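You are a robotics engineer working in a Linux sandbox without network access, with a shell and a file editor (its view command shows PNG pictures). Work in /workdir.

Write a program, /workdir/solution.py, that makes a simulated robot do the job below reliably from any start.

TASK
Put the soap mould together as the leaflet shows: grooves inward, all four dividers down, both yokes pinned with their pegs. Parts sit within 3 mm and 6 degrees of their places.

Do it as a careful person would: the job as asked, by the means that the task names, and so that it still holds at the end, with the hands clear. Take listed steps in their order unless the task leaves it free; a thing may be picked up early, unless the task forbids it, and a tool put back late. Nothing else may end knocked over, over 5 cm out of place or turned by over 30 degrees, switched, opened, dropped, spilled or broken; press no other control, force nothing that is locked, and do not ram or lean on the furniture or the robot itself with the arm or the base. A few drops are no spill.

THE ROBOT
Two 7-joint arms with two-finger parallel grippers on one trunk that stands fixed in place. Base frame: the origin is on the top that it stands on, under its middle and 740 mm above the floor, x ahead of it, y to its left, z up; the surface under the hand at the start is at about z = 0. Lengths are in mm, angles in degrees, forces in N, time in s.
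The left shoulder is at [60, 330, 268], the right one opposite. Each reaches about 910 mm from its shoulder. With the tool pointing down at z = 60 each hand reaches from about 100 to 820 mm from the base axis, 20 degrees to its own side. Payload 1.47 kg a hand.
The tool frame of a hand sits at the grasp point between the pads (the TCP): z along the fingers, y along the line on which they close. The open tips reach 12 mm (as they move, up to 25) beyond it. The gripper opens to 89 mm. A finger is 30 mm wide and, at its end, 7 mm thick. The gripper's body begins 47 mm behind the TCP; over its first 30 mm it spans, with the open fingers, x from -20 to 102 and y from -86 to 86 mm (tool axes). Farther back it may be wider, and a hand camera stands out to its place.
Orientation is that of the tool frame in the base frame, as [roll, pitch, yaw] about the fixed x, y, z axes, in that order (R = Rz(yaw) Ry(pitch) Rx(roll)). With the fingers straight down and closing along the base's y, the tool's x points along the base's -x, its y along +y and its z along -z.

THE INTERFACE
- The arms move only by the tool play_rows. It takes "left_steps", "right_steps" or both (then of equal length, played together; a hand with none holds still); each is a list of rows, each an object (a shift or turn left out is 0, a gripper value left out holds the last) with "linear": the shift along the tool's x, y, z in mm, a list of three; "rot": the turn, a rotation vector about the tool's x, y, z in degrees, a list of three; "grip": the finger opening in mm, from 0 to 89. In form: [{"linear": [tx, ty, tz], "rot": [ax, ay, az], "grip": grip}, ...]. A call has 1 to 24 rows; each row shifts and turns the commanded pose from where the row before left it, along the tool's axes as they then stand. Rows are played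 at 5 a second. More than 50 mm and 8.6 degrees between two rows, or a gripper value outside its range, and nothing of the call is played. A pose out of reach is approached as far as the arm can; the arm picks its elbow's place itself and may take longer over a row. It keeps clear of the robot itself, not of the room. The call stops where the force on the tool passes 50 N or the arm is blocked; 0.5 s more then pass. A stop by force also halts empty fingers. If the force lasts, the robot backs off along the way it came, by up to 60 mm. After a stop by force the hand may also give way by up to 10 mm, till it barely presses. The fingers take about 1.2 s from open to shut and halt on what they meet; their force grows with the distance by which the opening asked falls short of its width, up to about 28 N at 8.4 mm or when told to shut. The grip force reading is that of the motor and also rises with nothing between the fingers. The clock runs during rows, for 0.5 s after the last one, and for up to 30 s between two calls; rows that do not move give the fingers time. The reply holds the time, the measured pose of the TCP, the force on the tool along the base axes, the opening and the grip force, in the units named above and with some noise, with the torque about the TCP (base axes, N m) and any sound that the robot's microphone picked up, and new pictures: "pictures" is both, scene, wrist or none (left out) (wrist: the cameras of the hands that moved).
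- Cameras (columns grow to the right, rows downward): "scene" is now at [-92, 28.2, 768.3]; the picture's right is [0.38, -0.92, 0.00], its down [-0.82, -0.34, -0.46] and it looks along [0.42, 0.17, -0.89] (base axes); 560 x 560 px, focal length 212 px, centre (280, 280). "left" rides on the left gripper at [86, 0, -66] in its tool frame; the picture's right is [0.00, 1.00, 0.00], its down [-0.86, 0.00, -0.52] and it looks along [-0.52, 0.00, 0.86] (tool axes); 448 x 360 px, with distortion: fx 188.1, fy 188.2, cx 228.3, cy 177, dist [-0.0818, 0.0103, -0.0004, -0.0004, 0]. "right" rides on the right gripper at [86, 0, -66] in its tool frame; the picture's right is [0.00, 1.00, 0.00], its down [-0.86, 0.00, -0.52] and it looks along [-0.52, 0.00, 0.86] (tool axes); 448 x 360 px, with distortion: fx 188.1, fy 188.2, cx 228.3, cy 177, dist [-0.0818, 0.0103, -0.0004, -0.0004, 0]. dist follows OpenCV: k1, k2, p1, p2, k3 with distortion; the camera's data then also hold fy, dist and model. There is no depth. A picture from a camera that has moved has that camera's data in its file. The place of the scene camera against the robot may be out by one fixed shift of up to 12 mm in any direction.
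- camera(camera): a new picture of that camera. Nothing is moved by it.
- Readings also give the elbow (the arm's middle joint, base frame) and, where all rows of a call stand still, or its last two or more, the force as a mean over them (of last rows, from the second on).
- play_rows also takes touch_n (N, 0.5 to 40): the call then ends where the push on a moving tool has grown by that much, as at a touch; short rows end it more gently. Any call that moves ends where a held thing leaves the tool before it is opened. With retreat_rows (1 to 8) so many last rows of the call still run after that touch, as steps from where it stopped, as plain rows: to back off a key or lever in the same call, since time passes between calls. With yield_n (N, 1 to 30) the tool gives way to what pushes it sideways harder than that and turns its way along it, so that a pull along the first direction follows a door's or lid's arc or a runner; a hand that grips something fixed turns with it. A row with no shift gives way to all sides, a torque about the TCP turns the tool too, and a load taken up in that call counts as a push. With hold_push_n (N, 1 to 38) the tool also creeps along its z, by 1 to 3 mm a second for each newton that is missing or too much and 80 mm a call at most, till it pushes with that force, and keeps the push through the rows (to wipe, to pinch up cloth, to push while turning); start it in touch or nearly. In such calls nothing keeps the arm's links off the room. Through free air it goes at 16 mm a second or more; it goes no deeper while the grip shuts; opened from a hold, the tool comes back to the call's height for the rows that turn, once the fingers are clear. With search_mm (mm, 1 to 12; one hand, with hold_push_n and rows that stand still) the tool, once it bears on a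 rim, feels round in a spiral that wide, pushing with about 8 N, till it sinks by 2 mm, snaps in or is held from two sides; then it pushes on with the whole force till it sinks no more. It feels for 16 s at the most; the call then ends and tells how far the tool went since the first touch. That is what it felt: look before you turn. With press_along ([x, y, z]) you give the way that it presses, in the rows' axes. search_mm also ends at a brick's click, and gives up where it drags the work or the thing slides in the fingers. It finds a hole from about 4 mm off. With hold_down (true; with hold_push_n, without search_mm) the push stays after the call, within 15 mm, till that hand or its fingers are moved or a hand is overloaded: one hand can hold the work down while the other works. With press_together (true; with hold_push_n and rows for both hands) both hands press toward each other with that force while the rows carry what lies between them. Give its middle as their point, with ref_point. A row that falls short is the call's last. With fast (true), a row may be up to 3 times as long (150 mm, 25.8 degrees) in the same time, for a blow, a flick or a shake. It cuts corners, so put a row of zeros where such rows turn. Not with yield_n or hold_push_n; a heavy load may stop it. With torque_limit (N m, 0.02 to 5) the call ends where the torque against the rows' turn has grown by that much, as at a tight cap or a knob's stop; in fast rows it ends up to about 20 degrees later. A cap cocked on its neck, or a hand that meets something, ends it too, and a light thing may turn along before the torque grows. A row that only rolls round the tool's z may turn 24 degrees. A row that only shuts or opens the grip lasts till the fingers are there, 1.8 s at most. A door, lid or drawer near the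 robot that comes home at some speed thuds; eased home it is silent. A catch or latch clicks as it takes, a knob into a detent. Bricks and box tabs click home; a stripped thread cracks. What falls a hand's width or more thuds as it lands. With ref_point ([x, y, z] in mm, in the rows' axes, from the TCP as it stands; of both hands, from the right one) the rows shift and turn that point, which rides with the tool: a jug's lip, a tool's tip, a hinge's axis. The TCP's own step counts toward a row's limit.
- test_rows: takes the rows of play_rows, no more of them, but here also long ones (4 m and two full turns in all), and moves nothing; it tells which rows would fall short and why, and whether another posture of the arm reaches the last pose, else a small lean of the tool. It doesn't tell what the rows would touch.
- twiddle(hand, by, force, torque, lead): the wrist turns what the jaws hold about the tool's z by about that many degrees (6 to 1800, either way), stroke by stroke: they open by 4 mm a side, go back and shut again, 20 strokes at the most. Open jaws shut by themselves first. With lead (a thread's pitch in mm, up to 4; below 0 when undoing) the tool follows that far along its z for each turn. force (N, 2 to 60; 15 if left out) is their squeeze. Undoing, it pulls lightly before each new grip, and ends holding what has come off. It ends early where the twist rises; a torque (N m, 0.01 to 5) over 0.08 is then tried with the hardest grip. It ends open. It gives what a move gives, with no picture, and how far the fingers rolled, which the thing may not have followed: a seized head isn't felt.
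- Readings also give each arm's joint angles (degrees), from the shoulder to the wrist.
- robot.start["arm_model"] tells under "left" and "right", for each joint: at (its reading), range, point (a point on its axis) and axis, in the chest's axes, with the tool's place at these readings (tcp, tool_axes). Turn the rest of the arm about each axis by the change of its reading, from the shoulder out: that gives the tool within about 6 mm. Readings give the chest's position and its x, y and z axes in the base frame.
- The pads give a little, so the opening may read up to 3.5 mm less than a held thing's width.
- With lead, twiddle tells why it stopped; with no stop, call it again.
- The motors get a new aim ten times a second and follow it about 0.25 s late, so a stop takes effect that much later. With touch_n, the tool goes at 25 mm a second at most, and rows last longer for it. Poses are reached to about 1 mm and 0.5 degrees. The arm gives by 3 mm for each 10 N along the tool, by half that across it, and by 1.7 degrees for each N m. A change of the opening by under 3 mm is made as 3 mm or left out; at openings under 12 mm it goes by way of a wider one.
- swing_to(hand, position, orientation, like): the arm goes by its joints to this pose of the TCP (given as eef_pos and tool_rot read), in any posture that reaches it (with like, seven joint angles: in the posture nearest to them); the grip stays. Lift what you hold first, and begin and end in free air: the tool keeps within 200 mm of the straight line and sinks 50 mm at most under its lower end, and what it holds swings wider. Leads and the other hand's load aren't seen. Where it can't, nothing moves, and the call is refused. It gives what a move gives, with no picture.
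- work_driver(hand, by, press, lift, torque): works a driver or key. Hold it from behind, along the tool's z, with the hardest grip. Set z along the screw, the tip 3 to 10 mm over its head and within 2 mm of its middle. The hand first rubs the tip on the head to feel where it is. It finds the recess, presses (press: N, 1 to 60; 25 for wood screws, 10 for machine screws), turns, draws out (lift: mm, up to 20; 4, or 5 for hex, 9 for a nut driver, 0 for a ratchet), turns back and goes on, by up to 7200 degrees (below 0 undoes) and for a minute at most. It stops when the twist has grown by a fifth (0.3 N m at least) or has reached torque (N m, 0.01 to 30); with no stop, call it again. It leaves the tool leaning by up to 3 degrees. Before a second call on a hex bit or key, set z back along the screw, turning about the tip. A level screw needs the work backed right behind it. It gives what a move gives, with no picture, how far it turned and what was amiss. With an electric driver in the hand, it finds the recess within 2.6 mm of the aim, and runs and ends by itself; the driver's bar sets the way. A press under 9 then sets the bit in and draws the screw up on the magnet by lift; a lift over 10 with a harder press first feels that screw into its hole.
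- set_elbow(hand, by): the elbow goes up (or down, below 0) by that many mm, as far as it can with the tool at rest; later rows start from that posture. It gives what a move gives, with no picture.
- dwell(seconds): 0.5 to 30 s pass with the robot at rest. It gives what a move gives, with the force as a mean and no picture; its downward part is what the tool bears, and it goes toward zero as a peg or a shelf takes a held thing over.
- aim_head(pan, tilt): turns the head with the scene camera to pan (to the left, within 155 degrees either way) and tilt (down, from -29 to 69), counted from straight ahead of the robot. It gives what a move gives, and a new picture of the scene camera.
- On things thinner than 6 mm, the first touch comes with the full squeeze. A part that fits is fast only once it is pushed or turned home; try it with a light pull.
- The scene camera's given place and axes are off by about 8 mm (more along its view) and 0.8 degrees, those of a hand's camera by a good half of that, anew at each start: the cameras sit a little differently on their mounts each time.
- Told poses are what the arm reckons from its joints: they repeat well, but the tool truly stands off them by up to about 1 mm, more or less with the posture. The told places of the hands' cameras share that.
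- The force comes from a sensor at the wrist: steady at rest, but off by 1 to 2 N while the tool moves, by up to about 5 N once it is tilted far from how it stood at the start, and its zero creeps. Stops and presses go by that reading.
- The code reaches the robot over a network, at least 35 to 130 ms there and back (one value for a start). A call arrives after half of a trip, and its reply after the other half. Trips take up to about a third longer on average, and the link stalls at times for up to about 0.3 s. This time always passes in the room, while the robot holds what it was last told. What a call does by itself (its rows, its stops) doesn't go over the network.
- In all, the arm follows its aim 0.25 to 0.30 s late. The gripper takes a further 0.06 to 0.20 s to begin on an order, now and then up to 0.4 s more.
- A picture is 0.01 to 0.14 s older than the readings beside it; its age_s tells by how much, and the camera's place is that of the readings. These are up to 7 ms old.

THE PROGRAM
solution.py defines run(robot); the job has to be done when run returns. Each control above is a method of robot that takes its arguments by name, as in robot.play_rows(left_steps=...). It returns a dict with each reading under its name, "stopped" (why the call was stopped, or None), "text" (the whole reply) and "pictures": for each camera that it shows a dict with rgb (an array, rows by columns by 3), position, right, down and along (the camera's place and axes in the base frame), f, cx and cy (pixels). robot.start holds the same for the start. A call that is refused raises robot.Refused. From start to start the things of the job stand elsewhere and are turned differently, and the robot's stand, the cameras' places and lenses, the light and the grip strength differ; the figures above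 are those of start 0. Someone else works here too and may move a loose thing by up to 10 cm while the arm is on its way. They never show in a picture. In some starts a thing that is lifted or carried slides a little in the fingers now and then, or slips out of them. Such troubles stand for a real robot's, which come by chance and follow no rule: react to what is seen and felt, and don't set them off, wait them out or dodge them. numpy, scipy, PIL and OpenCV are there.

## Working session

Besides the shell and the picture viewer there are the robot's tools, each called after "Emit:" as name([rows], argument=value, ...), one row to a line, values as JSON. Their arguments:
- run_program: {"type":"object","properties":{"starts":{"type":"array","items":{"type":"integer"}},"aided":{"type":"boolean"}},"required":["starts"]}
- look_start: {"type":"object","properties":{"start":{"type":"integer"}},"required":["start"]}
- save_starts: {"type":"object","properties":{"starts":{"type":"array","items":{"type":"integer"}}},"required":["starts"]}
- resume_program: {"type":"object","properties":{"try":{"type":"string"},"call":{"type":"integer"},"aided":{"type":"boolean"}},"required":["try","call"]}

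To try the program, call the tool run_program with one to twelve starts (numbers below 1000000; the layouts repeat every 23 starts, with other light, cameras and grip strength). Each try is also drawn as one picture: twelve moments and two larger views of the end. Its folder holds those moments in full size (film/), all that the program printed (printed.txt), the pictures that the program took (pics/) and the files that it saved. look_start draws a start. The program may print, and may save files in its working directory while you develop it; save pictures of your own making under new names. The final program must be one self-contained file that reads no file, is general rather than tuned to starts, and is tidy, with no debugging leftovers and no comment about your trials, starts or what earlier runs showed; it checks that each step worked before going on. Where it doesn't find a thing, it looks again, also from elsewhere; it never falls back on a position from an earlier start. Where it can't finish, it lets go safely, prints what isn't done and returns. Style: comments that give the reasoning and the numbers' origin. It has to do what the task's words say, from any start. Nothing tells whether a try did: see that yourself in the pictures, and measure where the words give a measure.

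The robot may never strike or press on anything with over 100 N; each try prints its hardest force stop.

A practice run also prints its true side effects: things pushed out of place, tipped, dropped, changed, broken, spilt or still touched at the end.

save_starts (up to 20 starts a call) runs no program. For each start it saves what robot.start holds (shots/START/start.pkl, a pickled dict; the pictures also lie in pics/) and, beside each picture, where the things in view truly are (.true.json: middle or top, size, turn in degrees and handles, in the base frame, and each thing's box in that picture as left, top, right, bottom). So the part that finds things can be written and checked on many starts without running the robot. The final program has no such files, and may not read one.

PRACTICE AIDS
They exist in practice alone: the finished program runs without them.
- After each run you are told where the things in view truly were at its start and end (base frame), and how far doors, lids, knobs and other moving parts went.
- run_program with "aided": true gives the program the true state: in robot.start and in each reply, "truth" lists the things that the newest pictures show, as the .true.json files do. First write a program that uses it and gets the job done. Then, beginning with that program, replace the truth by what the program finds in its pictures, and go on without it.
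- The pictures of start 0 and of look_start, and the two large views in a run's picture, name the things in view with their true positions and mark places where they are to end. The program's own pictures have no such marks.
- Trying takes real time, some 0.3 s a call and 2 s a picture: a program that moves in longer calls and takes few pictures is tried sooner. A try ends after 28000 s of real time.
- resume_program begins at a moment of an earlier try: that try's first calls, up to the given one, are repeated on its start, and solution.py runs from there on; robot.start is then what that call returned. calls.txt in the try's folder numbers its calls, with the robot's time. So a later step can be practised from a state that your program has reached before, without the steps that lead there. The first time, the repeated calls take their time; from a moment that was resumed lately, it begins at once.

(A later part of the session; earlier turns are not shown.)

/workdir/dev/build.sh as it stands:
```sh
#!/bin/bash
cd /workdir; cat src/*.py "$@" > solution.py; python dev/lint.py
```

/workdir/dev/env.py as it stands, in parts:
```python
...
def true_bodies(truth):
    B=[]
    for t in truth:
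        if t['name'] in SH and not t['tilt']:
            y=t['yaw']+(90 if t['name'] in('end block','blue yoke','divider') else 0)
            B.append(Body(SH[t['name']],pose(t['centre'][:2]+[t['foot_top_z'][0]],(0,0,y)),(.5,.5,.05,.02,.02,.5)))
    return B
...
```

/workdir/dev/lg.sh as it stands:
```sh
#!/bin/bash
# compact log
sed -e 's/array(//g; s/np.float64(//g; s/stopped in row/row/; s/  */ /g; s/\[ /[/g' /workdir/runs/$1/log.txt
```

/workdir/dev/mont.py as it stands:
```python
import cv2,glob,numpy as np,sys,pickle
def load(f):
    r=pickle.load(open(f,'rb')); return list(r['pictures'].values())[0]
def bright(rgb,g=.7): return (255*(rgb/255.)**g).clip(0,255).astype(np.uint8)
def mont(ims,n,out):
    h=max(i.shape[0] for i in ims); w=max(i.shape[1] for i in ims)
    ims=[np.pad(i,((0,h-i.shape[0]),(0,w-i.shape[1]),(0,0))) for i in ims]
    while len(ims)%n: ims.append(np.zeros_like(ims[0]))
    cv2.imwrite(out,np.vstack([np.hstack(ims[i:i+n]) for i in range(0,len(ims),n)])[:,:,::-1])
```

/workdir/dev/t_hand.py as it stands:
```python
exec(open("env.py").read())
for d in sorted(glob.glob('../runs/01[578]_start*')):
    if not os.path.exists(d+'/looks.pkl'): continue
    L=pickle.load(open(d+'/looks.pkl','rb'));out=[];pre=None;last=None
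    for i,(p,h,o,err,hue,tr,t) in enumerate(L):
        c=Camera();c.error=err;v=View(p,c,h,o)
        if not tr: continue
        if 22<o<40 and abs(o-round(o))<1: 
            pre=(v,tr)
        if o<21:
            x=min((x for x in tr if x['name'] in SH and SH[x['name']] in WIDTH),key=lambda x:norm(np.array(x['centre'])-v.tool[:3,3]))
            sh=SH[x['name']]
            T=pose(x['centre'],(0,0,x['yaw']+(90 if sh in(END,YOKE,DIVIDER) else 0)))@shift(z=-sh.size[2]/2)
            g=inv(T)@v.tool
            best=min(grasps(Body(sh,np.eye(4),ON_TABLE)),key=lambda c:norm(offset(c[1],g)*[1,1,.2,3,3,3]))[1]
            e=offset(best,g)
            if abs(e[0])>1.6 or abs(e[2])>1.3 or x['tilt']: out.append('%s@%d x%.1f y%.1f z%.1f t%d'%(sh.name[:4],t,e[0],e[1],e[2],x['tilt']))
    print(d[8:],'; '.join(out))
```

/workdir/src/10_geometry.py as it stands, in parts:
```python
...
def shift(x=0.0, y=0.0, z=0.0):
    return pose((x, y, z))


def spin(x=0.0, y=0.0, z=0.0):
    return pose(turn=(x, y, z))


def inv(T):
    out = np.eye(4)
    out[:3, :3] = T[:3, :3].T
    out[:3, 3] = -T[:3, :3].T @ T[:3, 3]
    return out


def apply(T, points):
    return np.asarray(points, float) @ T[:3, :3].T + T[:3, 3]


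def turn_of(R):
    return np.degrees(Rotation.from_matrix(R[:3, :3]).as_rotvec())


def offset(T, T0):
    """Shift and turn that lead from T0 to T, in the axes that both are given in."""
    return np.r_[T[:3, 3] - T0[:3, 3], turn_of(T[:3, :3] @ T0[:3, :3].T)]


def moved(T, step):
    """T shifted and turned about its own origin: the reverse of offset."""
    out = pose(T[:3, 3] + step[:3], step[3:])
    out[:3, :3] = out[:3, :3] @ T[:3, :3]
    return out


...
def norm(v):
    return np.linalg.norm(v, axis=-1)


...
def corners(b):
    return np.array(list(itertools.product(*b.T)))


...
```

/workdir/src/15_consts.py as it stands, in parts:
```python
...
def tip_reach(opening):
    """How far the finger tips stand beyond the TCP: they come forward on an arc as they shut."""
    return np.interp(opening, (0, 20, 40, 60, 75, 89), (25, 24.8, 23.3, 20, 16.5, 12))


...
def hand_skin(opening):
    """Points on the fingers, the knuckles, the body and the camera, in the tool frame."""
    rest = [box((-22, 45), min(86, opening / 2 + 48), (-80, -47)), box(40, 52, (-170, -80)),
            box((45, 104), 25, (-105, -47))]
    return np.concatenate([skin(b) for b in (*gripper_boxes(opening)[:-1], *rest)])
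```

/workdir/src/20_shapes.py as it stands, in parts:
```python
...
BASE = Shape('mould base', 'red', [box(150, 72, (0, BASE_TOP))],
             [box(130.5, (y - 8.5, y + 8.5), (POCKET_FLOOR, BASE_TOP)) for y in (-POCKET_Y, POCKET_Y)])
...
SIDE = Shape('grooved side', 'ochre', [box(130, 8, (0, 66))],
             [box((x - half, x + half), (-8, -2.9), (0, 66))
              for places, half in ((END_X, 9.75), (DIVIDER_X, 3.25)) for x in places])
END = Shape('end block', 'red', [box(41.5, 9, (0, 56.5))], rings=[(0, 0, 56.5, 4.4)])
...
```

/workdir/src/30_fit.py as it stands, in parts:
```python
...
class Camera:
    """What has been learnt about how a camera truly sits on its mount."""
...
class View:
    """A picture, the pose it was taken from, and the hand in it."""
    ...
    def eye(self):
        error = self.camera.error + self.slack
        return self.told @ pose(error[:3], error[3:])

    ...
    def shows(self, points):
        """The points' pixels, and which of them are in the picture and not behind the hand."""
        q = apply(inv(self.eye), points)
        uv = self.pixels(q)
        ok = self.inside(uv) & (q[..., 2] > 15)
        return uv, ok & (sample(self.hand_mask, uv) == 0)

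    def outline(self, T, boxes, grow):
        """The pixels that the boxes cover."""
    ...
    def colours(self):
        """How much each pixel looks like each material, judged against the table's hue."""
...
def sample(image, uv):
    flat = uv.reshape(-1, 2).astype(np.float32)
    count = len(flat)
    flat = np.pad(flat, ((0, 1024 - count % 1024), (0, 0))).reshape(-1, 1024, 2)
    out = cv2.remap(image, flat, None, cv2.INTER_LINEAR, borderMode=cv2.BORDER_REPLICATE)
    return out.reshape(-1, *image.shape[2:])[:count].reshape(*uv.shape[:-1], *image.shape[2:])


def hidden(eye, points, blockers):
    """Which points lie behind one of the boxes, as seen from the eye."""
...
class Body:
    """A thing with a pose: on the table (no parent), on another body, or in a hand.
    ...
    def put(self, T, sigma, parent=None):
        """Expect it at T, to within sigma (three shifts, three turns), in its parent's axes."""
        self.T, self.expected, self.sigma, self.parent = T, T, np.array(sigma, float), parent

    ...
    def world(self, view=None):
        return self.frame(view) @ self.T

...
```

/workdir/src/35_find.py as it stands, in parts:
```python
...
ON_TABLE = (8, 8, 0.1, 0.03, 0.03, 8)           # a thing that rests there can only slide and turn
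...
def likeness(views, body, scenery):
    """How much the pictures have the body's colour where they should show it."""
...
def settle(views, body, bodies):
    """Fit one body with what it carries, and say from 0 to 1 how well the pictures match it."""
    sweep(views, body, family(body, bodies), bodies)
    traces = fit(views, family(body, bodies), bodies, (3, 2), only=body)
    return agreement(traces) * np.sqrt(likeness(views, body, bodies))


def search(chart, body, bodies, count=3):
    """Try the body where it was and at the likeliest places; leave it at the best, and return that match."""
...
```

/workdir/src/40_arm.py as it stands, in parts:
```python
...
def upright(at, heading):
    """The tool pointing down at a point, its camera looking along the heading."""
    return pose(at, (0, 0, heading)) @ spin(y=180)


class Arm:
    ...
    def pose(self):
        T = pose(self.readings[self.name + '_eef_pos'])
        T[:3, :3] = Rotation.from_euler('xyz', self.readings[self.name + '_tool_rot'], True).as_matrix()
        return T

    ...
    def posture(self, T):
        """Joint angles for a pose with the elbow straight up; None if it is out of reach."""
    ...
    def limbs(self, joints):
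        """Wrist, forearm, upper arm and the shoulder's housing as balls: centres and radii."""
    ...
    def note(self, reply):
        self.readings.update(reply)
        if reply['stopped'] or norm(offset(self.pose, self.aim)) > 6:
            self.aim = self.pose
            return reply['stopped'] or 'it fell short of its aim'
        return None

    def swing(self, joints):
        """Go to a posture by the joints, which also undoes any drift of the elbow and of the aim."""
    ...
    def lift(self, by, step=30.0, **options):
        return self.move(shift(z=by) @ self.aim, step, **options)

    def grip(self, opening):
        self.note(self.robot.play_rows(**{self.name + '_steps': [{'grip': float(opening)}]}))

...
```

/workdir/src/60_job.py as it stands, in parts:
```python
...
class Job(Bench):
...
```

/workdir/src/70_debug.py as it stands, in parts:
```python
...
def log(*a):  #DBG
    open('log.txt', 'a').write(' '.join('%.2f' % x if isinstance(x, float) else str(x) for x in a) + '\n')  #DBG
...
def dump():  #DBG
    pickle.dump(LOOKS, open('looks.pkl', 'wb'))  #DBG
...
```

```bash
cd /workdir/dev; sed -i 's/01\[578\]_start/01[78]_start/' t_hand.py; python t_hand.py
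```

```text
017_start11 groo@148 x-5.2 y-0.5 z-0.8 t0; groo@151 x-4.8 y-0.3 z-1.0 t0; end @183 x-0.1 y-1.1 z0.3 t1
017_start13 groo@111 x0.7 y0.6 z0.3 t1; groo@156 x-0.6 y-0.1 z-2.8 t0; groo@159 x-0.6 y0.6 z-2.5 t0; end @203 x-0.2 y-0.9 z-6.3 t0; end @204 x0.1 y-0.1 z-6.8 t0; end @217 x-1.7 y1.0 z-6.7 t1; end @219 x-2.0 y1.0 z-6.8 t1
018_start0 groo@116 x0.1 y0.7 z-0.6 t1
018_start10 groo@113 x-1.9 y-0.5 z0.1 t0
018_start12 groo@106 x1.3 y0.0 z1.8 t0; groo@108 x1.2 y-0.8 z1.8 t0; end @201 x-0.2 y-0.3 z1.8 t0; end @202 x0.2 y-1.0 z1.6 t0; end @239 x-1.0 y0.4 z1.6 t1; end @240 x-1.4 y0.7 z1.7 t1; divi@282 x1.7 y0.3 z0.2 t0; divi@283 x1.8 y-0.3 z-0.3 t0; divi@301 x1.5 y-0.1 z-50.5 t0; divi@345 x-0.5 y-1.0 z-48.8 t0; divi@384 x1.3 y-0.9 z-49.2 t0; divi@428 x1.8 y0.7 z-50.7 t0; yoke@458 x-0.7 y0.3 z0.4 t1; yoke@495 x-0.4 y-0.8 z2.0 t0; yoke@497 x0.3 y-0.2 z1.6 t0; peg@531 x-1.1 y0.6 z1.5 t1; peg@533 x-1.3 y0.8 z1.3 t1; peg@566 x0.5 y2.5 z1.6 t1; peg@568 x0.8 y2.3 z1.2 t1; peg@578 x0.7 y1.1 z1.7 t0
018_start14 groo@112 x-1.7 y-0.7 z-0.8 t0; groo@114 x-2.2 y-0.3 z-0.1 t0; end @201 x-0.5 y1.3 z-0.4 t1; end @248 x0.8 y0.3 z-0.3 t1; divi@311 x-0.9 y1.1 z-50.8 t0; divi@358 x0.4 y-1.0 z-50.0 t0; divi@386 x-0.7 y-0.3 z0.1 t1; divi@388 x-0.4 y0.5 z-0.5 t1; divi@405 x-1.8 y0.2 z-50.9 t0; divi@446 x0.2 y-0.8 z-50.6 t0; peg@547 x0.5 y0.1 z-0.0 t1; peg@549 x0.9 y0.3 z0.0 t1; peg@590 x-0.7 y0.5 z0.5 t1; peg@593 x-0.6 y0.9 z0.2 t1
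018_start15 groo@153 x-5.1 y2.1 z-0.5 t0; groo@155 x-5.5 y1.4 z-0.3 t0; end @198 x1.6 y-0.5 z-0.0 t1; end @237 x2.4 y-0.3 z0.4 t1; end @239 x2.9 y-0.4 z-0.1 t0; divi@301 x1.7 y-0.2 z-51.4 t0; divi@343 x1.7 y-0.8 z-50.4 t0; divi@365 x1.8 y-1.0 z-0.3 t0; divi@367 x1.6 y-1.2 z-0.3 t0; divi@385 x2.3 y-0.4 z-50.6 t0; divi@408 x1.8 y-1.4 z-0.5 t0; divi@426 x1.1 y-0.9 z-50.6 t0; yoke@455 x-2.8 y0.8 z-0.0 t0; yoke@458 x-2.4 y-0.0 z0.1 t0; yoke@492 x-2.0 y-0.1 z-0.1 t0; peg@523 x-1.0 y0.3 z-0.6 t1; peg@525 x-1.5 y0.6 z-0.1 t1; peg@569 x0.7 y-1.7 z-0.5 t1; peg@571 x1.2 y-2.0 z-0.5 t1
018_start2 groo@118 x-0.3 y0.4 z-1.7 t0; groo@121 x-0.3 y-0.3 z-1.6 t0; groo@158 x1.9 y-0.3 z-0.7 t0; end @241 x-0.4 y-0.2 z1.4 t0; divi@315 x0.8 y0.6 z-51.2 t0; divi@340 x0.7 y-0.1 z-0.2 t1; divi@342 x1.1 y0.8 z-0.6 t1; divi@359 x0.2 y-0.2 z-50.4 t0; divi@384 x0.5 y-0.1 z-0.7 t1; divi@385 x0.7 y0.9 z-0.2 t1; divi@402 x-0.1 y-0.4 z-50.5 t0; divi@428 x0.9 y-0.1 z-0.5 t1; divi@444 x0.4 y0.8 z-50.9 t0; yoke@473 x1.7 y0.0 z0.6 t0; yoke@506 x1.7 y0.0 z0.7 t0; yoke@509 x1.7 y0.2 z0.1 t0; peg@546 x0.5 y0.5 z0.5 t1; peg@548 x0.5 y0.2 z0.4 t1
018_start4 end @201 x1.8 y0.1 z-0.7 t1; end @203 x2.4 y0.2 z0.2 t0; divi@317 x-1.4 y0.7 z-49.9 t0; divi@361 x-1.4 y1.1 z-49.9 t0; divi@401 x-1.4 y1.4 z-50.1 t0; divi@439 x-0.3 y1.6 z-50.3 t0; yoke@459 x-0.8 y0.5 z0.4 t1; yoke@503 x2.1 y0.5 z1.2 t0; yoke@505 x1.8 y0.3 z0.5 t0; peg@544 x-0.6 y-0.7 z0.9 t1; peg@546 x-1.3 y-0.8 z0.1 t1
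018_start5 groo@127 x-2.0 y-0.5 z-2.1 t0; groo@130 x-1.4 y0.1 z-5.8 t0; end @232 x0.6 y-0.9 z0.4 t1; end @273 x-1.8 y1.4 z0.4 t0; end @275 x-1.8 y0.9 z0.4 t0; divi@333 x-0.4 y-1.2 z-50.7 t0; divi@379 x-0.4 y-0.6 z-50.4 t0; divi@426 x-0.7 y-0.5 z-49.9 t0; divi@473 x0.4 y1.8 z-50.5 t0; yoke@501 x0.4 y1.1 z-0.7 t1; yoke@504 x0.5 y1.7 z-2.1 t0; yoke@540 x-0.0 y-0.6 z-1.5 t1; peg@576 x-0.1 y0.1 z0.6 t1; peg@578 x-0.0 y0.7 z0.4 t1; peg@594 x-0.4 y1.3 z0.8 t2; peg@597 x-0.2 y0.8 z1.1 t2; peg@638 x1.1 y-1.6 z-1.1 t1; peg@640 x1.1 y-1.4 z-0.8 t1
018_start7 end @197 x1.5 y-0.5 z-1.1 t1; end @241 x1.6 y-0.7 z0.1 t0; divi@305 x-1.6 y0.5 z-49.8 t0; divi@345 x-1.6 y-1.1 z-0.4 t3; divi@347 x-1.9 y-1.4 z-0.2 t3; divi@356 x-1.8 y-1.2 z-0.1 t3; divi@357 x-1.3 y-0.8 z0.3 t3; divi@366 x-1.5 y-1.1 z0.5 t3; divi@368 x-1.2 y-0.8 z-0.0 t3; divi@377 x-1.6 y-1.0 z-0.0 t3; divi@379 x-1.9 y-1.3 z-0.5 t3; divi@387 x-1.7 y-1.2 z0.5 t3; divi@389 x-1.6 y-1.0 z-0.4 t3; divi@398 x-1.7 y-0.7 z-0.1 t3; divi@400 x-2.2 y-1.1 z-0.0 t3
018_start9 
```

```bash
cd /workdir
cat > dev/x_mast.py <<'E'
def run(robot):
    j=Job(robot);L,R=j.arms
    for a in j.arms: a.lift(340-a.aim[2,3])
    L.swing(L.posture(upright((440,380,340),180)));R.swing(R.posture(upright((440,-380,340),180)))
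    L.swing(L.posture(upright((400,560,400),200)))
    R.swing(R.posture(upright((330,100,260),200)))
    for z in (215,100):
      for r in (420,500,580,660):
        out=[]
        for az in (64,68,72,76,80,84):
            at=apply(spin(z=az),(r,0,0))+(60,-330,z)
            T=upright(at,az+180-60);st=inv(R.aim)@T
            rep=robot.test_rows(right_steps=[{'linear':st[:3,3].tolist(),'rot':turn_of(st).tolist()}])
            log(z,r,az,at,rep['text'][:260].replace('\n',' '))
    for r in (420,500,580):
        for az in (64,67,70,73,76,79,82):
            at=apply(spin(z=az),(r,0,0))+(60,-330,260);T=upright(at,az+180-60)
            try:
                R.note(robot.swing_to(hand='right',position=at.tolist(),orientation=Rotation.from_matrix(T[:3,:3]).as_euler('xyz',True).tolist(),like=R.posture(T).tolist()))
                log('swing',r,az,R.joints)
            except robot.Refused as e: log('swing',r,az,str(e));break
        R.swing(R.posture(upright((330,100,260),200)))
E
dev/build.sh dev/x_mast.py
```

```text
BAD {('args of seat', 1361), ('args of seat', 1347), ('args of over', 1355), ('args of norm', 67)}
unused: ['_look', 'project', 'time']
```

Emit:
run_program(starts=[0], aided=true)

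```text
start 0: the program ran to its end; ended at 38 s after 74 calls; force stops 0; side effects: none; picture: runs/019_start0/film.png
truly, at the start (base frame, mm): mould base middle [322.0, 222.0, 10.0], turned -77.0 degrees; grooved side middle [242.0, 544.0, 33.0], turned 92.0 degrees; end block middle [163.0, 220.0, 28.0], turned 12.0 degrees; locking peg middle [291.0, 26.0, 25.0], turned -107.0 degrees; grooved side middle [141.0, -55.0, 33.0], turned -92.0 degrees; end block middle [423.0, 469.0, 28.0], turned 1.0 degrees; blue yoke middle [346.0, 574.0, 15.0], turned -162.0 degrees; locking peg middle [470.0, -63.0, 25.0], turned -29.0 degrees; divider middle [337.0, -49.0, 42.0], turned -81.0 degrees; divider middle [344.0, -98.0, 42.0], turned -81.0 degrees; divider middle [352.0, -147.0, 42.0], turned -81.0 degrees; divider middle [360.0, -197.0, 42.0], turned -81.0 degrees; divider holder middle [353.0, -152.0, 9.0], turned -81.0 degrees; leaflet middle [599.0, 236.0, 133.0], turned -85.0 degrees; soap pot middle [630.0, 690.0, 65.0], turned -82.0 degrees
truly, at the end (base frame, mm): mould base middle [322.0, 222.0, 10.0], turned -77.0 degrees; grooved side middle [242.0, 544.0, 33.0], turned 92.0 degrees; end block middle [163.0, 220.0, 28.0], turned 12.0 degrees; blue yoke middle [147.0, 499.0, 15.0], turned 146.0 degrees; locking peg middle [291.0, 26.0, 25.0], turned -107.0 degrees; grooved side middle [141.0, -55.0, 33.0], turned -92.0 degrees; end block middle [423.0, 469.0, 28.0], turned 1.0 degrees; blue yoke middle [346.0, 574.0, 15.0], turned -162.0 degrees; locking peg middle [470.0, -63.0, 25.0], turned -29.0 degrees; divider middle [337.0, -49.0, 42.0], turned -81.0 degrees; divider middle [344.0, -98.0, 42.0], turned -81.0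 degrees; divider middle [352.0, -147.0, 42.0], turned -81.0 degrees; divider middle [360.0, -197.0, 42.0], turned -81.0 degrees; leaflet middle [599.0, 236.0, 133.0], turned -85.0 degrees; divider holder middle [353.0, -152.0, 9.0], turned -81.0 degrees; soap pot middle [630.0, 690.0, 65.0], turned -82.0 degrees
```

```bash
cd /workdir; dev/lg.sh 019_start0 | awk 'NR<=24||/^swing/' | cut -c1-230
```

```text
215 420 64 [244.12 47.49 215. ] every row is in reach
215 420 68 [217.33 59.42 215. ] every row is in reach
215 420 72 [189.79 69.44 215. ] every row is in reach
215 420 76 [161.61 77.52 215. ] every row is in reach
215 420 80 [132.93 83.62 215. ] every row is in reach
215 420 84 [103.9 87.7 215. ] every row is in reach
215 500 64 [279.19 119.4 215. ] every row is in reach
215 500 68 [247.3 133.59 215. ] every row is in reach
215 500 72 [214.51 145.53 215. ] every row is in reach
215 500 76 [180.96 155.15 215. ] right hand would fall short: row 1 (row 1: the arm would meet the other arm; short by 4.0 mm and 0.0 degrees; no clear posture reaches the last pose from here; it does with the tool turned by [14.0
215 500 80 [146.82 162.4 215. ] right hand would fall short: row 1 (row 1: the arm would meet the other arm; short by 43.0 mm and 0.0 degrees; no clear posture reaches the last pose from here; it does with the tool turned by [28.0
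215 500 84 [112.26 167.26 215. ] right hand would fall short: row 1 (row 1: the arm would meet the other arm; short by 78.0 mm and 2.0 degrees; no clear posture reaches the last pose from here)
215 580 64 [314.26 191.3 215. ] every row is in reach
215 580 68 [277.27 207.77 215. ] every row is in reach
215 580 72 [239.23 221.61 215. ] every row is in reach
215 580 76 [200.31 232.77 215. ] right hand would fall short: row 1 (row 1: the arm would meet the other arm; short by 10.0 mm and 0.0 degrees; no clear posture reaches the last pose from here; it does with the tool turned by [14.
215 580 80 [160.72 241.19 215. ] right hand would fall short: row 1 (row 1: the arm would meet the other arm; short by 45.0 mm and 0.0 degrees; no clear posture reaches the last pose from here)
215 580 84 [120.63 246.82 215. ] right hand would fall short: row 1 (row 1: the arm would meet the other arm; short by 93.0 mm and 1.0 degrees; no clear posture reaches the last pose from here)
215 660 64 [349.32 263.2 215. ] every row is in reach
215 660 68 [307.24 281.94 215. ] every row is in reach
215 660 72 [263.95 297.7 215. ] every row is in reach
215 660 76 [219.67 310.4 215. ] every row is in reach
215 660 80 [174.61 319.97 215. ] right hand would fall short: row 1 (row 1: the arm would meet the other arm; short by 65.0 mm and 0.0 degrees; no clear posture reaches the last pose from here; it does with the tool turned by [13.
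215 660 84 [128.99 326.38 215. ] right hand would fall short: row 1 (row 1: the arm would meet the other arm; short by 122.0 mm and 1.0 degrees; no clear posture reaches the last pose from here)
swing 420 64 [58.2 -10.7 5.2 123.1 1.3 67.5 58.9]
swing 420 67 [64.7 -10.6 1.9 123. 0.6 67.6 59.2]
swing 420 70 [65.8 -10.5 3.6 122.9 1. 67.6 58.9]
swing 420 73 [67.1 -10.7 5.5 123.2 1. 67.2 59. ]
swing 420 76 [73.3 -10.9 2.5 123.4 0.4 67.2 59.8]
swing 420 79 [74.4 -10.8 4.2 123.3 0.8 67.2 59.3]
swing 420 82 [75.6 -10.5 6. 122.8 0.9 67.8 59.4]
swing 500 64 [65.6 4.7 -1.6 106. 0. 69.3 60. ]
swing 500 67 [66.9 4.8 0.1 105.9 -0.2 69.3 60.2]
swing 500 70 [68.3 4.7 1.8 106.1 -0.3 69.2 60.1]
swing 500 73 [69.6 4.7 3.5 106.1 -0.4 69.2 60.4]
swing 500 76 it found no way there; nothing moved
swing 580 64 [63.9 20.7 -0.1 84.7 0.3 74.5 59.8]
swing 580 67 [65.8 20.7 1.4 84.8 -0.3 74.5 60.4]
swing 580 70 [67.5 20.6 2.9 85. -0.8 74.4 60.6]
swing 580 73 [69.4 20.7 4.3 84.9 -1.4 74.4 61.1]
swing 580 76 it found no way there; nothing moved
```

```bash
cd /workdir; cat > dev/x_clear.py <<'E'
import re
def rows(a,Ts):
    out=[];A=a.aim
    for T in Ts:
        st=inv(A)@T;out.append({'linear':st[:3,3].tolist(),'rot':turn_of(st).tolist()});A=T
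    return {a.name+'_steps':out}
def run(robot):
    j=Job(robot);L,R=j.arms;D=[]
    for a in j.arms: a.lift(340-a.aim[2,3])
    L.swing(L.posture(upright((440,380,340),180)));R.swing(R.posture(upright((440,-380,340),180)))
    # hand-over geometry
    def G(a,c,tip,w):   # approach a, closing c, tip point
        T=np.eye(4);T[:3,2]=a;T[:3,1]=c;T[:3,0]=np.cross(c,a);T[:3,3]=tip;return T@shift(z=-tip_reach(w))
    cases={'end':(G((0,1,0),(0,0,-1),(-26,7.5,28),56),56,G((0,0,-1),(0,-1,0),(22,0,32.5),18),36),
           'endlen':(G((0,1,0),(-1,0,0),(0,7.5,12),83),83,G((0,0,-1),(0,-1,0),(0,0,32.5),18),36),
           'div':(G((0,1,0),(-1,0,0),(0,2,20),83),83,G((0,0,-1),(0,-1,0),(0,0,52),5),23),
           'yoke':(G((0,1,0),(0,0,-1),(-33,8.5,23),14),14,G((0,0,-1),(0,-1,0),(33,0,17.5),20),38),
           'yoke0':(G((0,1,0),(0,0,-1),(-36,8.5,23),14),14,G((0,0,-1),(0,-1,0),(0,0,17.5),20),38),
           'side':(G((0,1,0),(0,0,-1),(-39,6.5,33),66),66,G((0,0,-1),(0,-1,0),(39,0,40),16),34),
           'side0':(G((0,1,0),(0,0,-1),(0,6.5,33),66),66,G((0,0,-1),(0,-1,0),(45,0,40),16),34)}
    P=pose((340,0,260))@spin(x=-45)
    for k,(g1,w1,g2,w2) in cases.items():
        log(k,'cam1',g1[:3,0],'cam2',g2[:3,0],(P@g1)[:3,2],(P@g2)[:3,2])
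        pr,pl=R.posture(P@g1),L.posture(P@g2@shift(z=-120))
        log('  ',pr,pl)
        if pr is None or pl is None: continue
        R.grip(w1);L.grip(w2)
        R.swing(R.posture(P@g1@shift(z=-120)));R.swing(pr);L.swing(pl)
        log('  ',offset(R.pose,P@g1),robot.test_rows(**rows(L,[P@g2@shift(z=-60),P@g2,P@g2@shift(z=20)]))['text'][:400])
        L.swing(L.posture(upright((440,380,340),180)));R.swing(R.posture(upright((440,-380,340),180)))
    R.grip(36)
    rng=np.random.default_rng(0)
    for az,r,h in ((80,430,400),(50,430,400),(20,430,400),(80,570,340),(40,570,340)):
        R.swing(R.posture(upright((330,-60,260),200)))
        L.swing(L.posture(upright(apply(spin(z=az),(r,0,0))+(60,330,h),az+180)))
        for _ in range(60):
            d=rng.uniform(-100,-10);u=apply(spin(z=d),(1,0,0));z=rng.choice([50,130,215]);hd=rng.uniform(100,400)
            lean=rng.choice([0,0,15,-15,30,-30])
            A,B=(upright((60,330,z)+u*k,hd)@spin(y=lean) for k in (330,60))
            if R.posture(A) is None: continue
            way=[moved(A,offset(B,A)*k/18) for k in range(19)]
            rep=robot.test_rows(**rows(R,[upright((330,-60,260),(200+hd)/2)]+way))
            D.append((L.joints,way,rep['text']))
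    pickle.dump((D,{k:v for k,v in robot.start.items() if k not in('pictures','truth')}),open('clear.pkl','wb'))
E
dev/build.sh dev/x_clear.py
```

```text
BAD {('args of norm', 67), ('args of seat', 1347), ('args of over', 1355), ('args of seat', 1361)}
unused: ['_look', 'project', 're', 'time']
```

Emit:
run_program(starts=[12], aided=true)

```text
start 12: the program ran to its end; ended at 127 s after 362 calls; force stops 0; side effects: none; picture: runs/020_start12/film.png
truly, at the start (base frame, mm): mould base middle [291.0, 316.0, 10.0], turned 93.0 degrees; grooved side middle [235.0, 638.0, 33.0], turned 82.0 degrees; end block middle [355.0, 730.0, 28.0], turned 4.0 degrees; blue yoke middle [390.0, 609.0, 15.0], turned -98.0 degrees; locking peg middle [540.0, 73.0, 25.0], turned 166.0 degrees; grooved side middle [148.0, 93.0, 33.0], turned -75.0 degrees; end block middle [130.0, 464.0, 28.0], turned 95.0 degrees; blue yoke middle [414.0, 807.0, 15.0], turned -19.0 degrees; locking peg middle [201.0, -116.0, 25.0], turned 180.0 degrees; divider middle [316.0, 100.0, 42.0], turned -91.0 degrees; divider middle [316.0, 50.0, 42.0], turned -91.0 degrees; divider middle [315.0, 0.0, 42.0], turned -91.0 degrees; divider middle [315.0, -50.0, 42.0], turned -91.0 degrees; divider holder middle [315.0, -5.0, 9.0], turned -91.0 degrees; leaflet middle [638.0, 320.0, 133.0], turned -85.0 degrees
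truly, at the end (base frame, mm): mould base middle [291.0, 316.0, 10.0], turned 93.0 degrees; grooved side middle [235.0, 638.0, 33.0], turned 82.0 degrees; end block middle [355.0, 730.0, 28.0], turned 4.0 degrees; blue yoke middle [390.0, 609.0, 15.0], turned -98.0 degrees; locking peg middle [540.0, 73.0, 25.0], turned 166.0 degrees; grooved side middle [148.0, 93.0, 33.0], turned -75.0 degrees; end block middle [130.0, 464.0, 28.0], turned 95.0 degrees; blue yoke middle [414.0, 807.0, 15.0], turned -19.0 degrees; locking peg middle [201.0, -116.0, 25.0], turned 180.0 degrees; divider middle [316.0, 100.0, 42.0], turned -91.0 degrees; divider middle [316.0, 50.0, 42.0], turned -91.0 degrees; divider middle [315.0, 0.0, 42.0], turned -91.0 degrees; divider middle [315.0, -50.0, 42.0], turned -91.0 degrees; divider holder middle [315.0, -5.0, 9.0], turned -91.0 degrees; soap pot middle [630.0, 790.0, 65.0], turned -82.0 degrees
```

```bash
cd /workdir; dev/lg.sh 020_start12 | cut -c1-420; python -c "
import pickle
D,_=pickle.load(open('runs/020_start12/clear.pkl','rb'));print(len(D))
for d in D[:4]: print(d[2][:400])"
```

```text
end cam1 [1. 0. 0.] cam2 [1. 0. 0.] [0. 0.71 -0.71] [0. -0.71 -0.71]
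 [41.68 -29.78 0. 147.66 52.5 41.73 7.33] [7.85 -34.44 0. 133.68 45.75 77.93 -1.05]
 [0.4 0.01 -0. -0. -0.1 -0.1 ] every row is in reach
endlen cam1 [0. 0. -1.] cam2 [1. 0. 0.] [0. 0.71 -0.71] [0. -0.71 -0.71]
 [37.87 -24.86 0. 145.72 55.44 42.66 90.85] [8.32 -39.03 0. 136.74 45.52 78.67 0.39]
 [0.4 0.06 -0.13 -0.1 -0.07 0.13] every row is in reach
div cam1 [0. 0. -1.] cam2 [1. 0. 0.] [0. 0.71 -0.71] [0. -0.71 -0.71]
 [37.88 -25.37 0. 144.76 54.16 43.5 92.61] [4.69 -39. 0. 134.32 45.25 82.92 -0.46]
 [-0.2 -0.51 0.02 0.1 0.07 0.07] every row is in reach
yoke cam1 [1. 0. 0.] cam2 [1. 0. 0.] [0. 0.71 -0.71] [0. -0.71 -0.71]
 [41.67 -31.8 0. 149.34 52.2 41.94 7.74] [10.07 -31.94 0. 133.7 46.22 74.61 -1.36]
 [0. -0.3 0.27 0.2 0.2 0.1 ] every row is in reach
yoke0 cam1 [1. 0. 0.] cam2 [1. 0. 0.] [0. 0.71 -0.71] [0. -0.71 -0.71]
 [42.08 -32.34 0. 149.78 52.04 41.72 8.2 ] [11.08 -38.83 0. 138.45 45.81 75.39 0.95]
 [-0.3 0.1 0.27 -0. 0.1 0.1 ] every row is in reach
side cam1 [1. 0. 0.] cam2 [1. 0. 0.] [0. 0.71 -0.71] [0. -0.71 -0.71]
 [44.06 -31.6 0. 148.88 51.57 40.44 10.04] [6.32 -31.03 0. 130.34 45.72 78.97 -2.19]
 [-0.3 -0.48 -0.19 0.1 0.2 0.1 ] every row is in reach
side0 cam1 [1. 0. 0.] cam2 [1. 0. 0.] [0. 0.71 -0.71] [0. -0.71 -0.71]
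 [39.09 -24.89 0. 143.19 53.22 43.23 4.75] [6.23 -29.82 0. 129.44 45.77 78.81 -2.48]
 [0. 0.02 0.01 0.1 0.1 -0.2 ] every row is in reach
291
right hand would fall short: row 14, 15, 16, 17, 18, 19, 20 (row 14: the arm would meet the other arm; short by 18.0 mm and 0.0 degrees; no clear posture reaches the last pose from here)
right hand would fall short: row 2, 3, 4, 5, 6, 7, 8, 9, 10, 11, 12, 13, 14, 15, 16, 17, 18, 19, 20 (row 2: the arm would meet the robot's body; short by 54.0 mm and 12.0 degrees; no clear posture reaches the last pose from here)
right hand would fall short: row 14, 15, 16, 17, 18, 19, 20 (row 14: the arm would meet the other arm; short by 17.0 mm and 0.0 degrees; no clear posture reaches the last pose from here)
right hand would fall short: row 11, 12, 13, 14, 15, 16, 17, 18, 19, 20 (row 11: the arm would meet the other arm; short by 18.0 mm and 0.0 degrees; no clear posture reaches the last pose from here)
```

```bash
cd /workdir/dev; cat > t_clear.py <<'E'
exec(open("env.py").read())
import re
D,st=pickle.load(open('../runs/020_start12/clear.pkl','rb'))
L,R=Arm(None,'left',st),Arm(None,'right',st)
rows=[]
for jl,way,t in D:
    m=re.search(r'\(row (\d+): (.*?); short by ([\d.]+) mm',t)
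    if not m or 'other arm' not in m[2] or int(m[1])<3: continue
    k=int(m[1])-2;T=way[k];u=way[0][:3,3]-T[:3,3];T=shift(*u/norm(u)*min(15,float(m[3])))@T
    q=R.posture(T)
    if q is None: continue
    cl,rl=L.limbs(jl);cr,rr=R.limbs(q);hand=apply(T,hand_skin(36))
    ax=lambda p:norm(p[...,:2]-(60,330))
    g=cdist(cr,cl)-rr[:,None]-rl
    i,k2=np.unravel_index(g.argmin(),g.shape)
    rows.append((jl[0],T[2,3],np.degrees(np.arctan2(T[1,3]-330,T[0,3]-60)),ax(T[:3,3]),ax(hand).min(),(cdist(hand,cl)-rl).min(),g.min(),i,k2,*ax(apply(T,[(0,0,-100),(0,0,-170),(0,0,-247)])),ax(cr[4]),cr[2,2]))
A=np.array(rows);print(len(A));np.set_printoptions(precision=0)
print('j1 z dir tcp hand | handlimb limblimb i k | ax100 ax170 ax247 axj6 z247')
for j1 in (-80,-20): print(A[np.abs(A[:,0]-j1)<8][:22])
print(np.percentile(A,[0,10,50,90,100],axis=0))
pickle.dump(A,open('A.pkl','wb'))
E
python t_clear.py
```

```text
216
j1 z dir tcp hand | handlimb limblimb i k | ax100 ax170 ax247 axj6 z247
[[-79. 130. -43. 165. 111.   4.   2.   2.  18. 165. 165. 165. 214. 377.]
 [-79. 215. -45. 165. 108.  -5.  82.   0.  18. 200. 228. 260. 312. 429.]
 [-79. 130. -23. 210. 104. -17.  33.   2.  18. 210. 210. 210. 229. 377.]
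 [-79.  50. -84. 237.  93.  68. -17.   2.  17. 189. 156. 120. 183. 264.]
 [-79. 130. -73. 207. 124.  23.  11.   2.  18. 181. 163. 143. 215. 369.]
 [-79. 215. -45. 184. 117.  -2.  25.   0.  18. 189. 194. 201. 224. 454.]
 [-79. 130. -12. 165. 106. -11.  53.   0.  17. 199. 226. 259. 247. 344.]
 [-79. 215. -38. 214. 131.   8.   6.   0.  18. 188. 170. 150. 198. 454.]
 [-79. 215. -35. 175. 125.  -7.  35.   0.  18. 193. 207. 223. 236. 454.]
 [-79. 215. -56. 154.  84. -17.  41.   0.  18. 150. 158. 173. 241. 429.]
 [-79. 215. -68. 165.  98.  -2.  24.   0.  18. 170. 175. 183. 231. 454.]
 [-79. 130. -47. 135.  68. -30.  -1.   0.  17. 135. 138. 143. 218. 369.]
 [-79.  50. -20. 177.  97.  -2.  -1.   1.  17. 177. 177. 177. 198. 297.]
 [-79. 215. -78.  97.  68. -14.  45.   0.  18. 146. 180. 218. 268. 429.]
 [-79. 130. -70. 147.  67. -20.  11.   2.  18. 147. 147. 147. 218. 377.]
 [-79. 215. -28. 193. 131.  11.  24.   0.  18. 193. 193. 193. 221. 462.]
 [-79. 215. -64. 158. 115.   3.  19.   0.  18. 158. 158. 158. 225. 462.]
 [-79. 215. -48. 225. 118.   4.  67.   0.  18. 225. 225. 225. 272. 462.]
 [-79. 215. -82. 188. 109.   6.  24.   0.  18. 176. 176. 183. 225. 429.]
 [-79. 130. -60. 222. 120.  -5.  -5.   2.  18. 193. 179. 170. 195. 344.]
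 [-79. 215. -62. 135.  68. -15.  25.   0.  18. 142. 149. 159. 235. 454.]
 [-79. 130. -55. 201.  90.   1.  11.   2.  18. 179. 165. 150. 222. 369.]]
[[-22.  50. -77. 180. 140.  21.   2.   1.  17. 180. 180. 180. 253. 297.]
 [-22. 130. -48. 174. 106. -12.  -2.   2.  18. 174. 174. 174. 227. 377.]
 [-22. 215. -90. 191. 121.  -2.  59.   0.  18. 208. 221. 236. 305. 454.]
 [-22. 130. -79. 189. 119.   2.  96.   0.  17. 238. 273. 311. 343. 344.]
 [-22.  50. -35. 150.  83.  -9. -14.   1.  17. 150. 150. 150. 192. 297.]
 [-22. 215. -53. 208. 119. -13.  -7.   0.  18. 183. 166. 147. 201. 454.]
 [-22. 130. -83. 144. 100.  -3.  31.   0.  17. 180. 208. 241. 273. 344.]
 [-22.  50. -23. 195. 110.  23.  -8.   2.  17. 176. 170. 172. 248. 264.]
 [-22. 215. -58. 189. 122.   2.  96.   0.  18. 239. 274. 312. 335. 429.]
 [-22. 215. -25. 128.  58. -31.  39.   0.  18. 174. 207. 244. 252. 429.]
 [-22. 130. -18. 255. 133.  19. -21.   3.  18. 206. 171. 134. 160. 344.]
 [-22. 215. -33. 160.  92. -24.  -2.   0.  18. 160. 160. 160. 199. 462.]
 [-22. 215. -64. 207. 140.   8.  31.   0.  18. 207. 207. 207. 272. 462.]
 [-22. 215. -11. 180.  76. -22.  36.   0.  18. 180. 180. 180. 189. 462.]
 [-22. 130. -11. 247. 104.  18. -29.   4.  18. 199. 166. 132. 142. 344.]
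 [-22. 130. -20. 115.  69.   3.  -4.   4.  18. 134. 149. 165. 166. 369.]
 [-22. 215. -52. 239. 136.   4.  64.   0.  18. 239. 239. 239. 290. 462.]
 [-22.  50. -85. 240. 110.  45.   2.   2.  17. 215. 198. 179. 251. 289.]
 [-22.  50. -40. 269. 147.  56. -17.   2.  17. 220. 185. 147. 193. 264.]
 [-22.  50. -38. 214.  86.  28. -15.   2.  17. 188. 170. 150. 201. 289.]
 [-22. 130. -53. 206. 127.  -5.   1.   2.  18. 194. 187. 182. 256. 369.]
 [-22. 130. -79. 180. 110.  -5.  81.   0.  17. 225. 258. 295. 324. 344.]]
[[-79.  50. -94.  97.  38. -37. -29.   0.  12. 120.  89.  56. 119. 264.]
 [-79.  50. -82. 140.  69. -22. -10.   0.  17. 148. 149. 143. 189. 289.]
 [-49. 130. -48. 184. 107.  -4.  12.   0.  18. 182. 180. 179. 228. 377.]
 [-22. 215. -19. 233. 138.  19.  69.   2.  18. 225. 226. 247. 272. 462.]
 [-22. 215. -10. 304. 180.  78. 103.   4.  18. 255. 274. 312. 344. 462.]]
```

```bash
cd /workdir
cd dev; cat > t_9.py <<'E'
exec(open("env.py").read())
def views_of(run):
    L=pickle.load(open('../runs/%s/looks.pkl'%run,'rb'));cams={h:Camera() for h in('left','right')};V=[];tr={}
    for p,h,o,err,hue,t,tm in L:
        cams[h].error=err;cams[h].table_hue=hue;V.append(View(p,cams[h],h,o));V[-1].time=tm;V[-1].truth=t
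    return V
if __name__=='__main__':
    V=views_of('018_start9');print(len(V))
    ims=[]
    b=Body(SIDE,pose((236,-435,0),(0,0,-88)),ON_TABLE)
    for v in V:
        uv,ok=v.shows(apply(b.T,corners(SIDE.bounds)))
        if ok.sum()>5 and len(ims)<8:
            ims.append(bright(v.rgb));ims.append((np.dstack([v.colours[k] for k in('ochre','green','table')])*255).astype(np.uint8))
    mont(ims,4,'a.png')
E
python t_9.py; grep -B3 -A3 "has been moved" ../runs/018_start2/log.txt | cut -c1-150; cat ../runs/018*/log.txt | grep placed | awk '{print $2}' | sort | head -12 | tr '\n' ' '
```

```text
42
@260.0
plan divider 0.76 ('right', array([-103.85,    0.4 ]), array([-19.5,   0. ]), 'grasp', array([-0., -0.]))
check divider holder 0.92 [   6.67   40.31   -0.03    0.     -0.08 -179.87]
TROUBLE the divider holder has been moved
@272.5
plan divider 1.23 ('right', array([45.12, -0.11]), array([-19.5,   0. ]), 'grasp', array([-0., -0.]))
check divider holder 0.81 [-1.22  0.64  0.51  0.01 -0.04  0.05]
0.52 0.63 0.66 0.68 0.68 0.68 0.69 0.72 0.72 0.73 0.74 0.75 
```

View /workdir/dev/a.png

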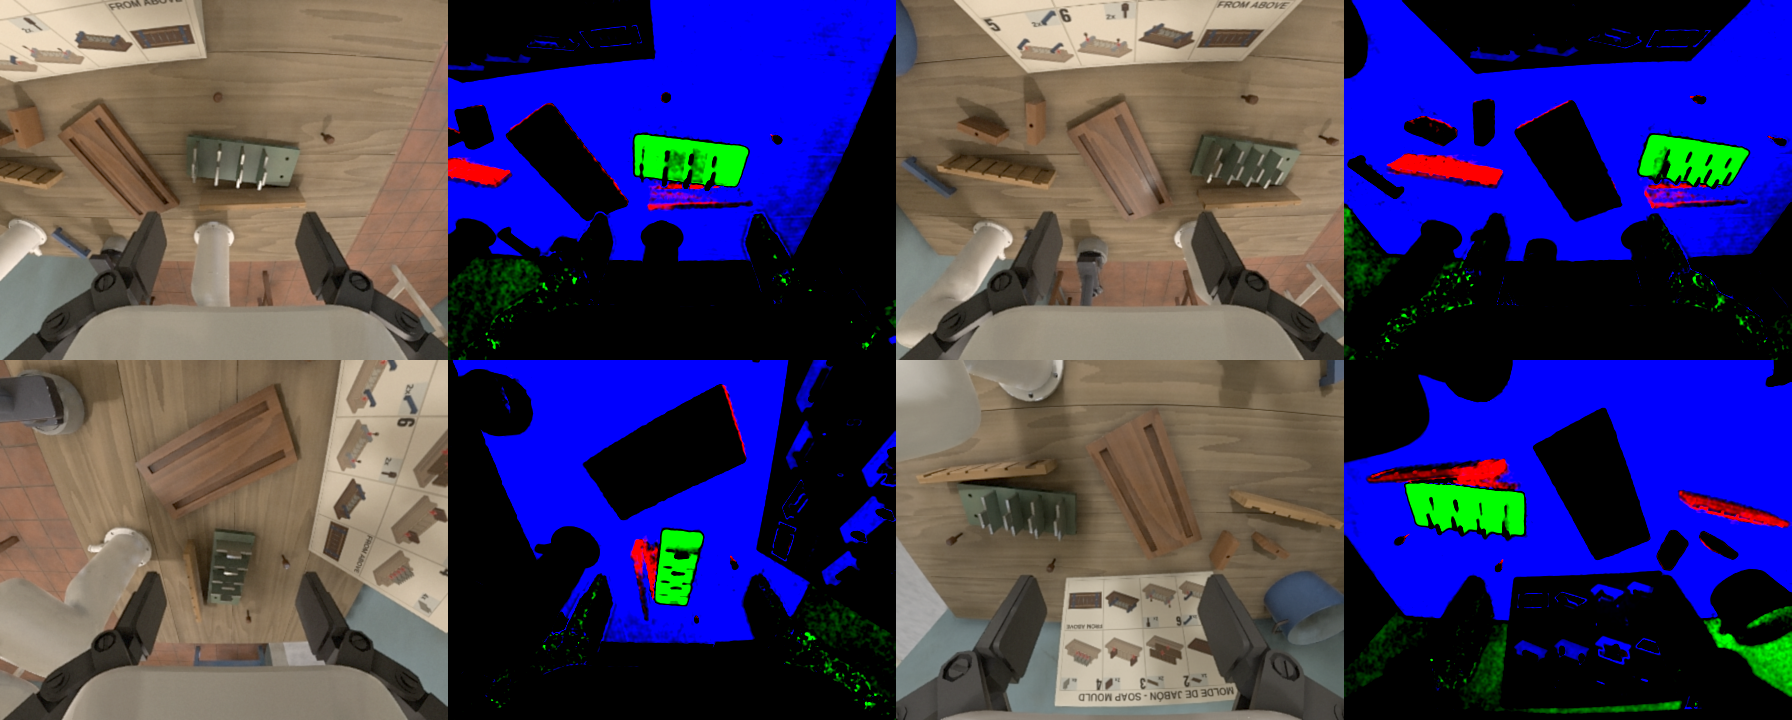

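```bash
cd /workdir/dev; head -3 ../runs/018_start2/log.txt; cat > t_9b.py <<'E'
exec(open("t_9.py").read().split("if __name__")[0])
for run in ['018_start%d'%s for s in (9,0,2,4,5,7,10,12,14,15)]:
    V=views_of(run)[:12];tr={(x['name'],tuple(x['centre'])):x for v in V for x in v.truth};B=true_bodies(tr.values());out=[]
    for b in B:
        if b.shape is SIDE:
            b.put(b.T,ON_TABLE);m=settle(V,b,B);l=likeness(V,b,B)
            P=apply(b.T,np.array(list(itertools.product((-100,-40,0,40,100),(0,),(20,45,60)))));H=[]
            for v in V:
                uv,ok=v.shows(P);ok&=~hidden(v.eye[:3,3],P,[(o.world(),o.shape.boxes) for o in B if o is not b])
                H+=list((sample(v.hue,uv)-v.camera.table_hue)[ok])
            H=np.array(H)*100;out.append('m%.2f l%.2f a%s b%s'%(m,l,np.percentile(H[:,0],[10,50,90]).round(),np.percentile(H[:,1],[10,50,90]).round()))
    print(run[9:],' | '.join(out))
E
python t_9b.py
```

```text
find mould base 0.65 [241.43  15.8   -0.97] -88.75
find divider holder 0.46 [ 418.62 -266.09   -0.01] 80.16
find grooved side 0.80 [ 176.19 -308.83   -0.04] -79.99
9 m0.74 l0.75 a[ 9. 12. 16.] b[12. 18. 37.] | m0.51 l0.37 a[ 5.  9. 12.] b[ 7. 12. 20.]
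0 m0.62 l0.73 a[ 8. 11. 16.] b[12. 23. 42.] | m0.63 l0.77 a[ 9. 12. 16.] b[11. 20. 36.]
2 m0.75 l0.84 a[ 9. 12. 15.] b[14. 22. 35.] | m0.79 l0.87 a[10. 13. 16.] b[14. 25. 35.]
4 m0.77 l0.85 a[ 9. 12. 16.] b[15. 22. 37.] | m0.80 l0.91 a[11. 13. 16.] b[15. 25. 35.]
5 m0.50 l0.70 a[-14.  12.  15.] b[-26.  25.  33.] | m0.67 l0.86 a[10. 13. 15.] b[13. 21. 33.]
7 m0.71 l0.89 a[10. 13. 15.] b[19. 27. 40.] | m0.64 l0.70 a[ 8. 11. 13.] b[10. 17. 27.]
10 m0.55 l0.83 a[10. 12. 17.] b[13. 23. 38.] | m0.65 l0.86 a[10. 12. 16.] b[12. 21. 35.]
12 m0.68 l0.75 a[10. 13. 16.] b[14. 28. 34.] | m0.78 l0.88 a[10. 13. 16.] b[14. 20. 33.]
14 m0.53 l0.59 a[-15.  15.  19.] b[-26.  28.  40.] | m0.78 l0.87 a[11. 12. 14.] b[14. 18. 34.]
15 m0.68 l0.89 a[11. 14. 17.] b[19. 29. 41.] | m0.63 l0.82 a[10. 12. 14.] b[13. 18. 31.]
```

```bash
cd /workdir/dev; cat > t_9c.py <<'E'
exec(open("t_9.py").read().split("if __name__")[0])
S=[];Tb=[];Rd=[]
for run in ['018_start%d'%s for s in (9,0,2,4,7,10,12,15)]:
    V=views_of(run)[:12];tr={(x['name'],tuple(x['centre'])):x for v in V for x in v.truth};B=true_bodies(tr.values())
    for v in V:
        cover=np.zeros(v.rgb.shape[:2],np.uint8)
        for o in B: cover|=v.outline(o.world(),o.shape.boxes,3)
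        for b in B:
            if b.shape not in(SIDE,END,BASE): continue
            P=apply(b.T,np.array(list(itertools.product(np.linspace(-.42,.42,9)*b.shape.size[0],(0,),np.array((.3,.6,.85))*b.shape.size[2]))))
            uv,ok=v.shows(P);ok&=~hidden(v.eye[:3,3],P,[(o.world(),o.shape.boxes) for o in B if o is not b])&(norm(P-v.eye[:3,3])<600)
            (S if b.shape is SIDE else Rd).extend((sample(v.hue,uv)-v.camera.table_hue)[ok])
            if b.shape is SIDE:
                P=apply(b.T,np.array(list(itertools.product(np.linspace(-120,120,9),(-40,-25,-15,15,25,40),(0,)))))
                uv,ok=v.shows(P);ok&=(sample(cover,uv)==0)&(norm(P-v.eye[:3,3])<600)
                Tb.extend((sample(v.hue,uv)-v.camera.table_hue)[ok])
im=np.full((500,900,3),255,np.uint8)
for X,c in((Tb,(255,0,0)),(S,(0,160,255)),(Rd,(0,0,200))):
    for a,b in X: cv2.circle(im,(int(200+b*1200),int(420-a*1200)),1,c,-1)
for t in np.arange(-.1,.6,.1): cv2.line(im,(int(200+t*1200),0),(int(200+t*1200),500),(0,0,0));cv2.line(im,(0,int(420-t*1200)),(900,int(420-t*1200)),(0,0,0))
cv2.imwrite('a.png',im)
E
python t_9c.py
```

```text
(no output)
```

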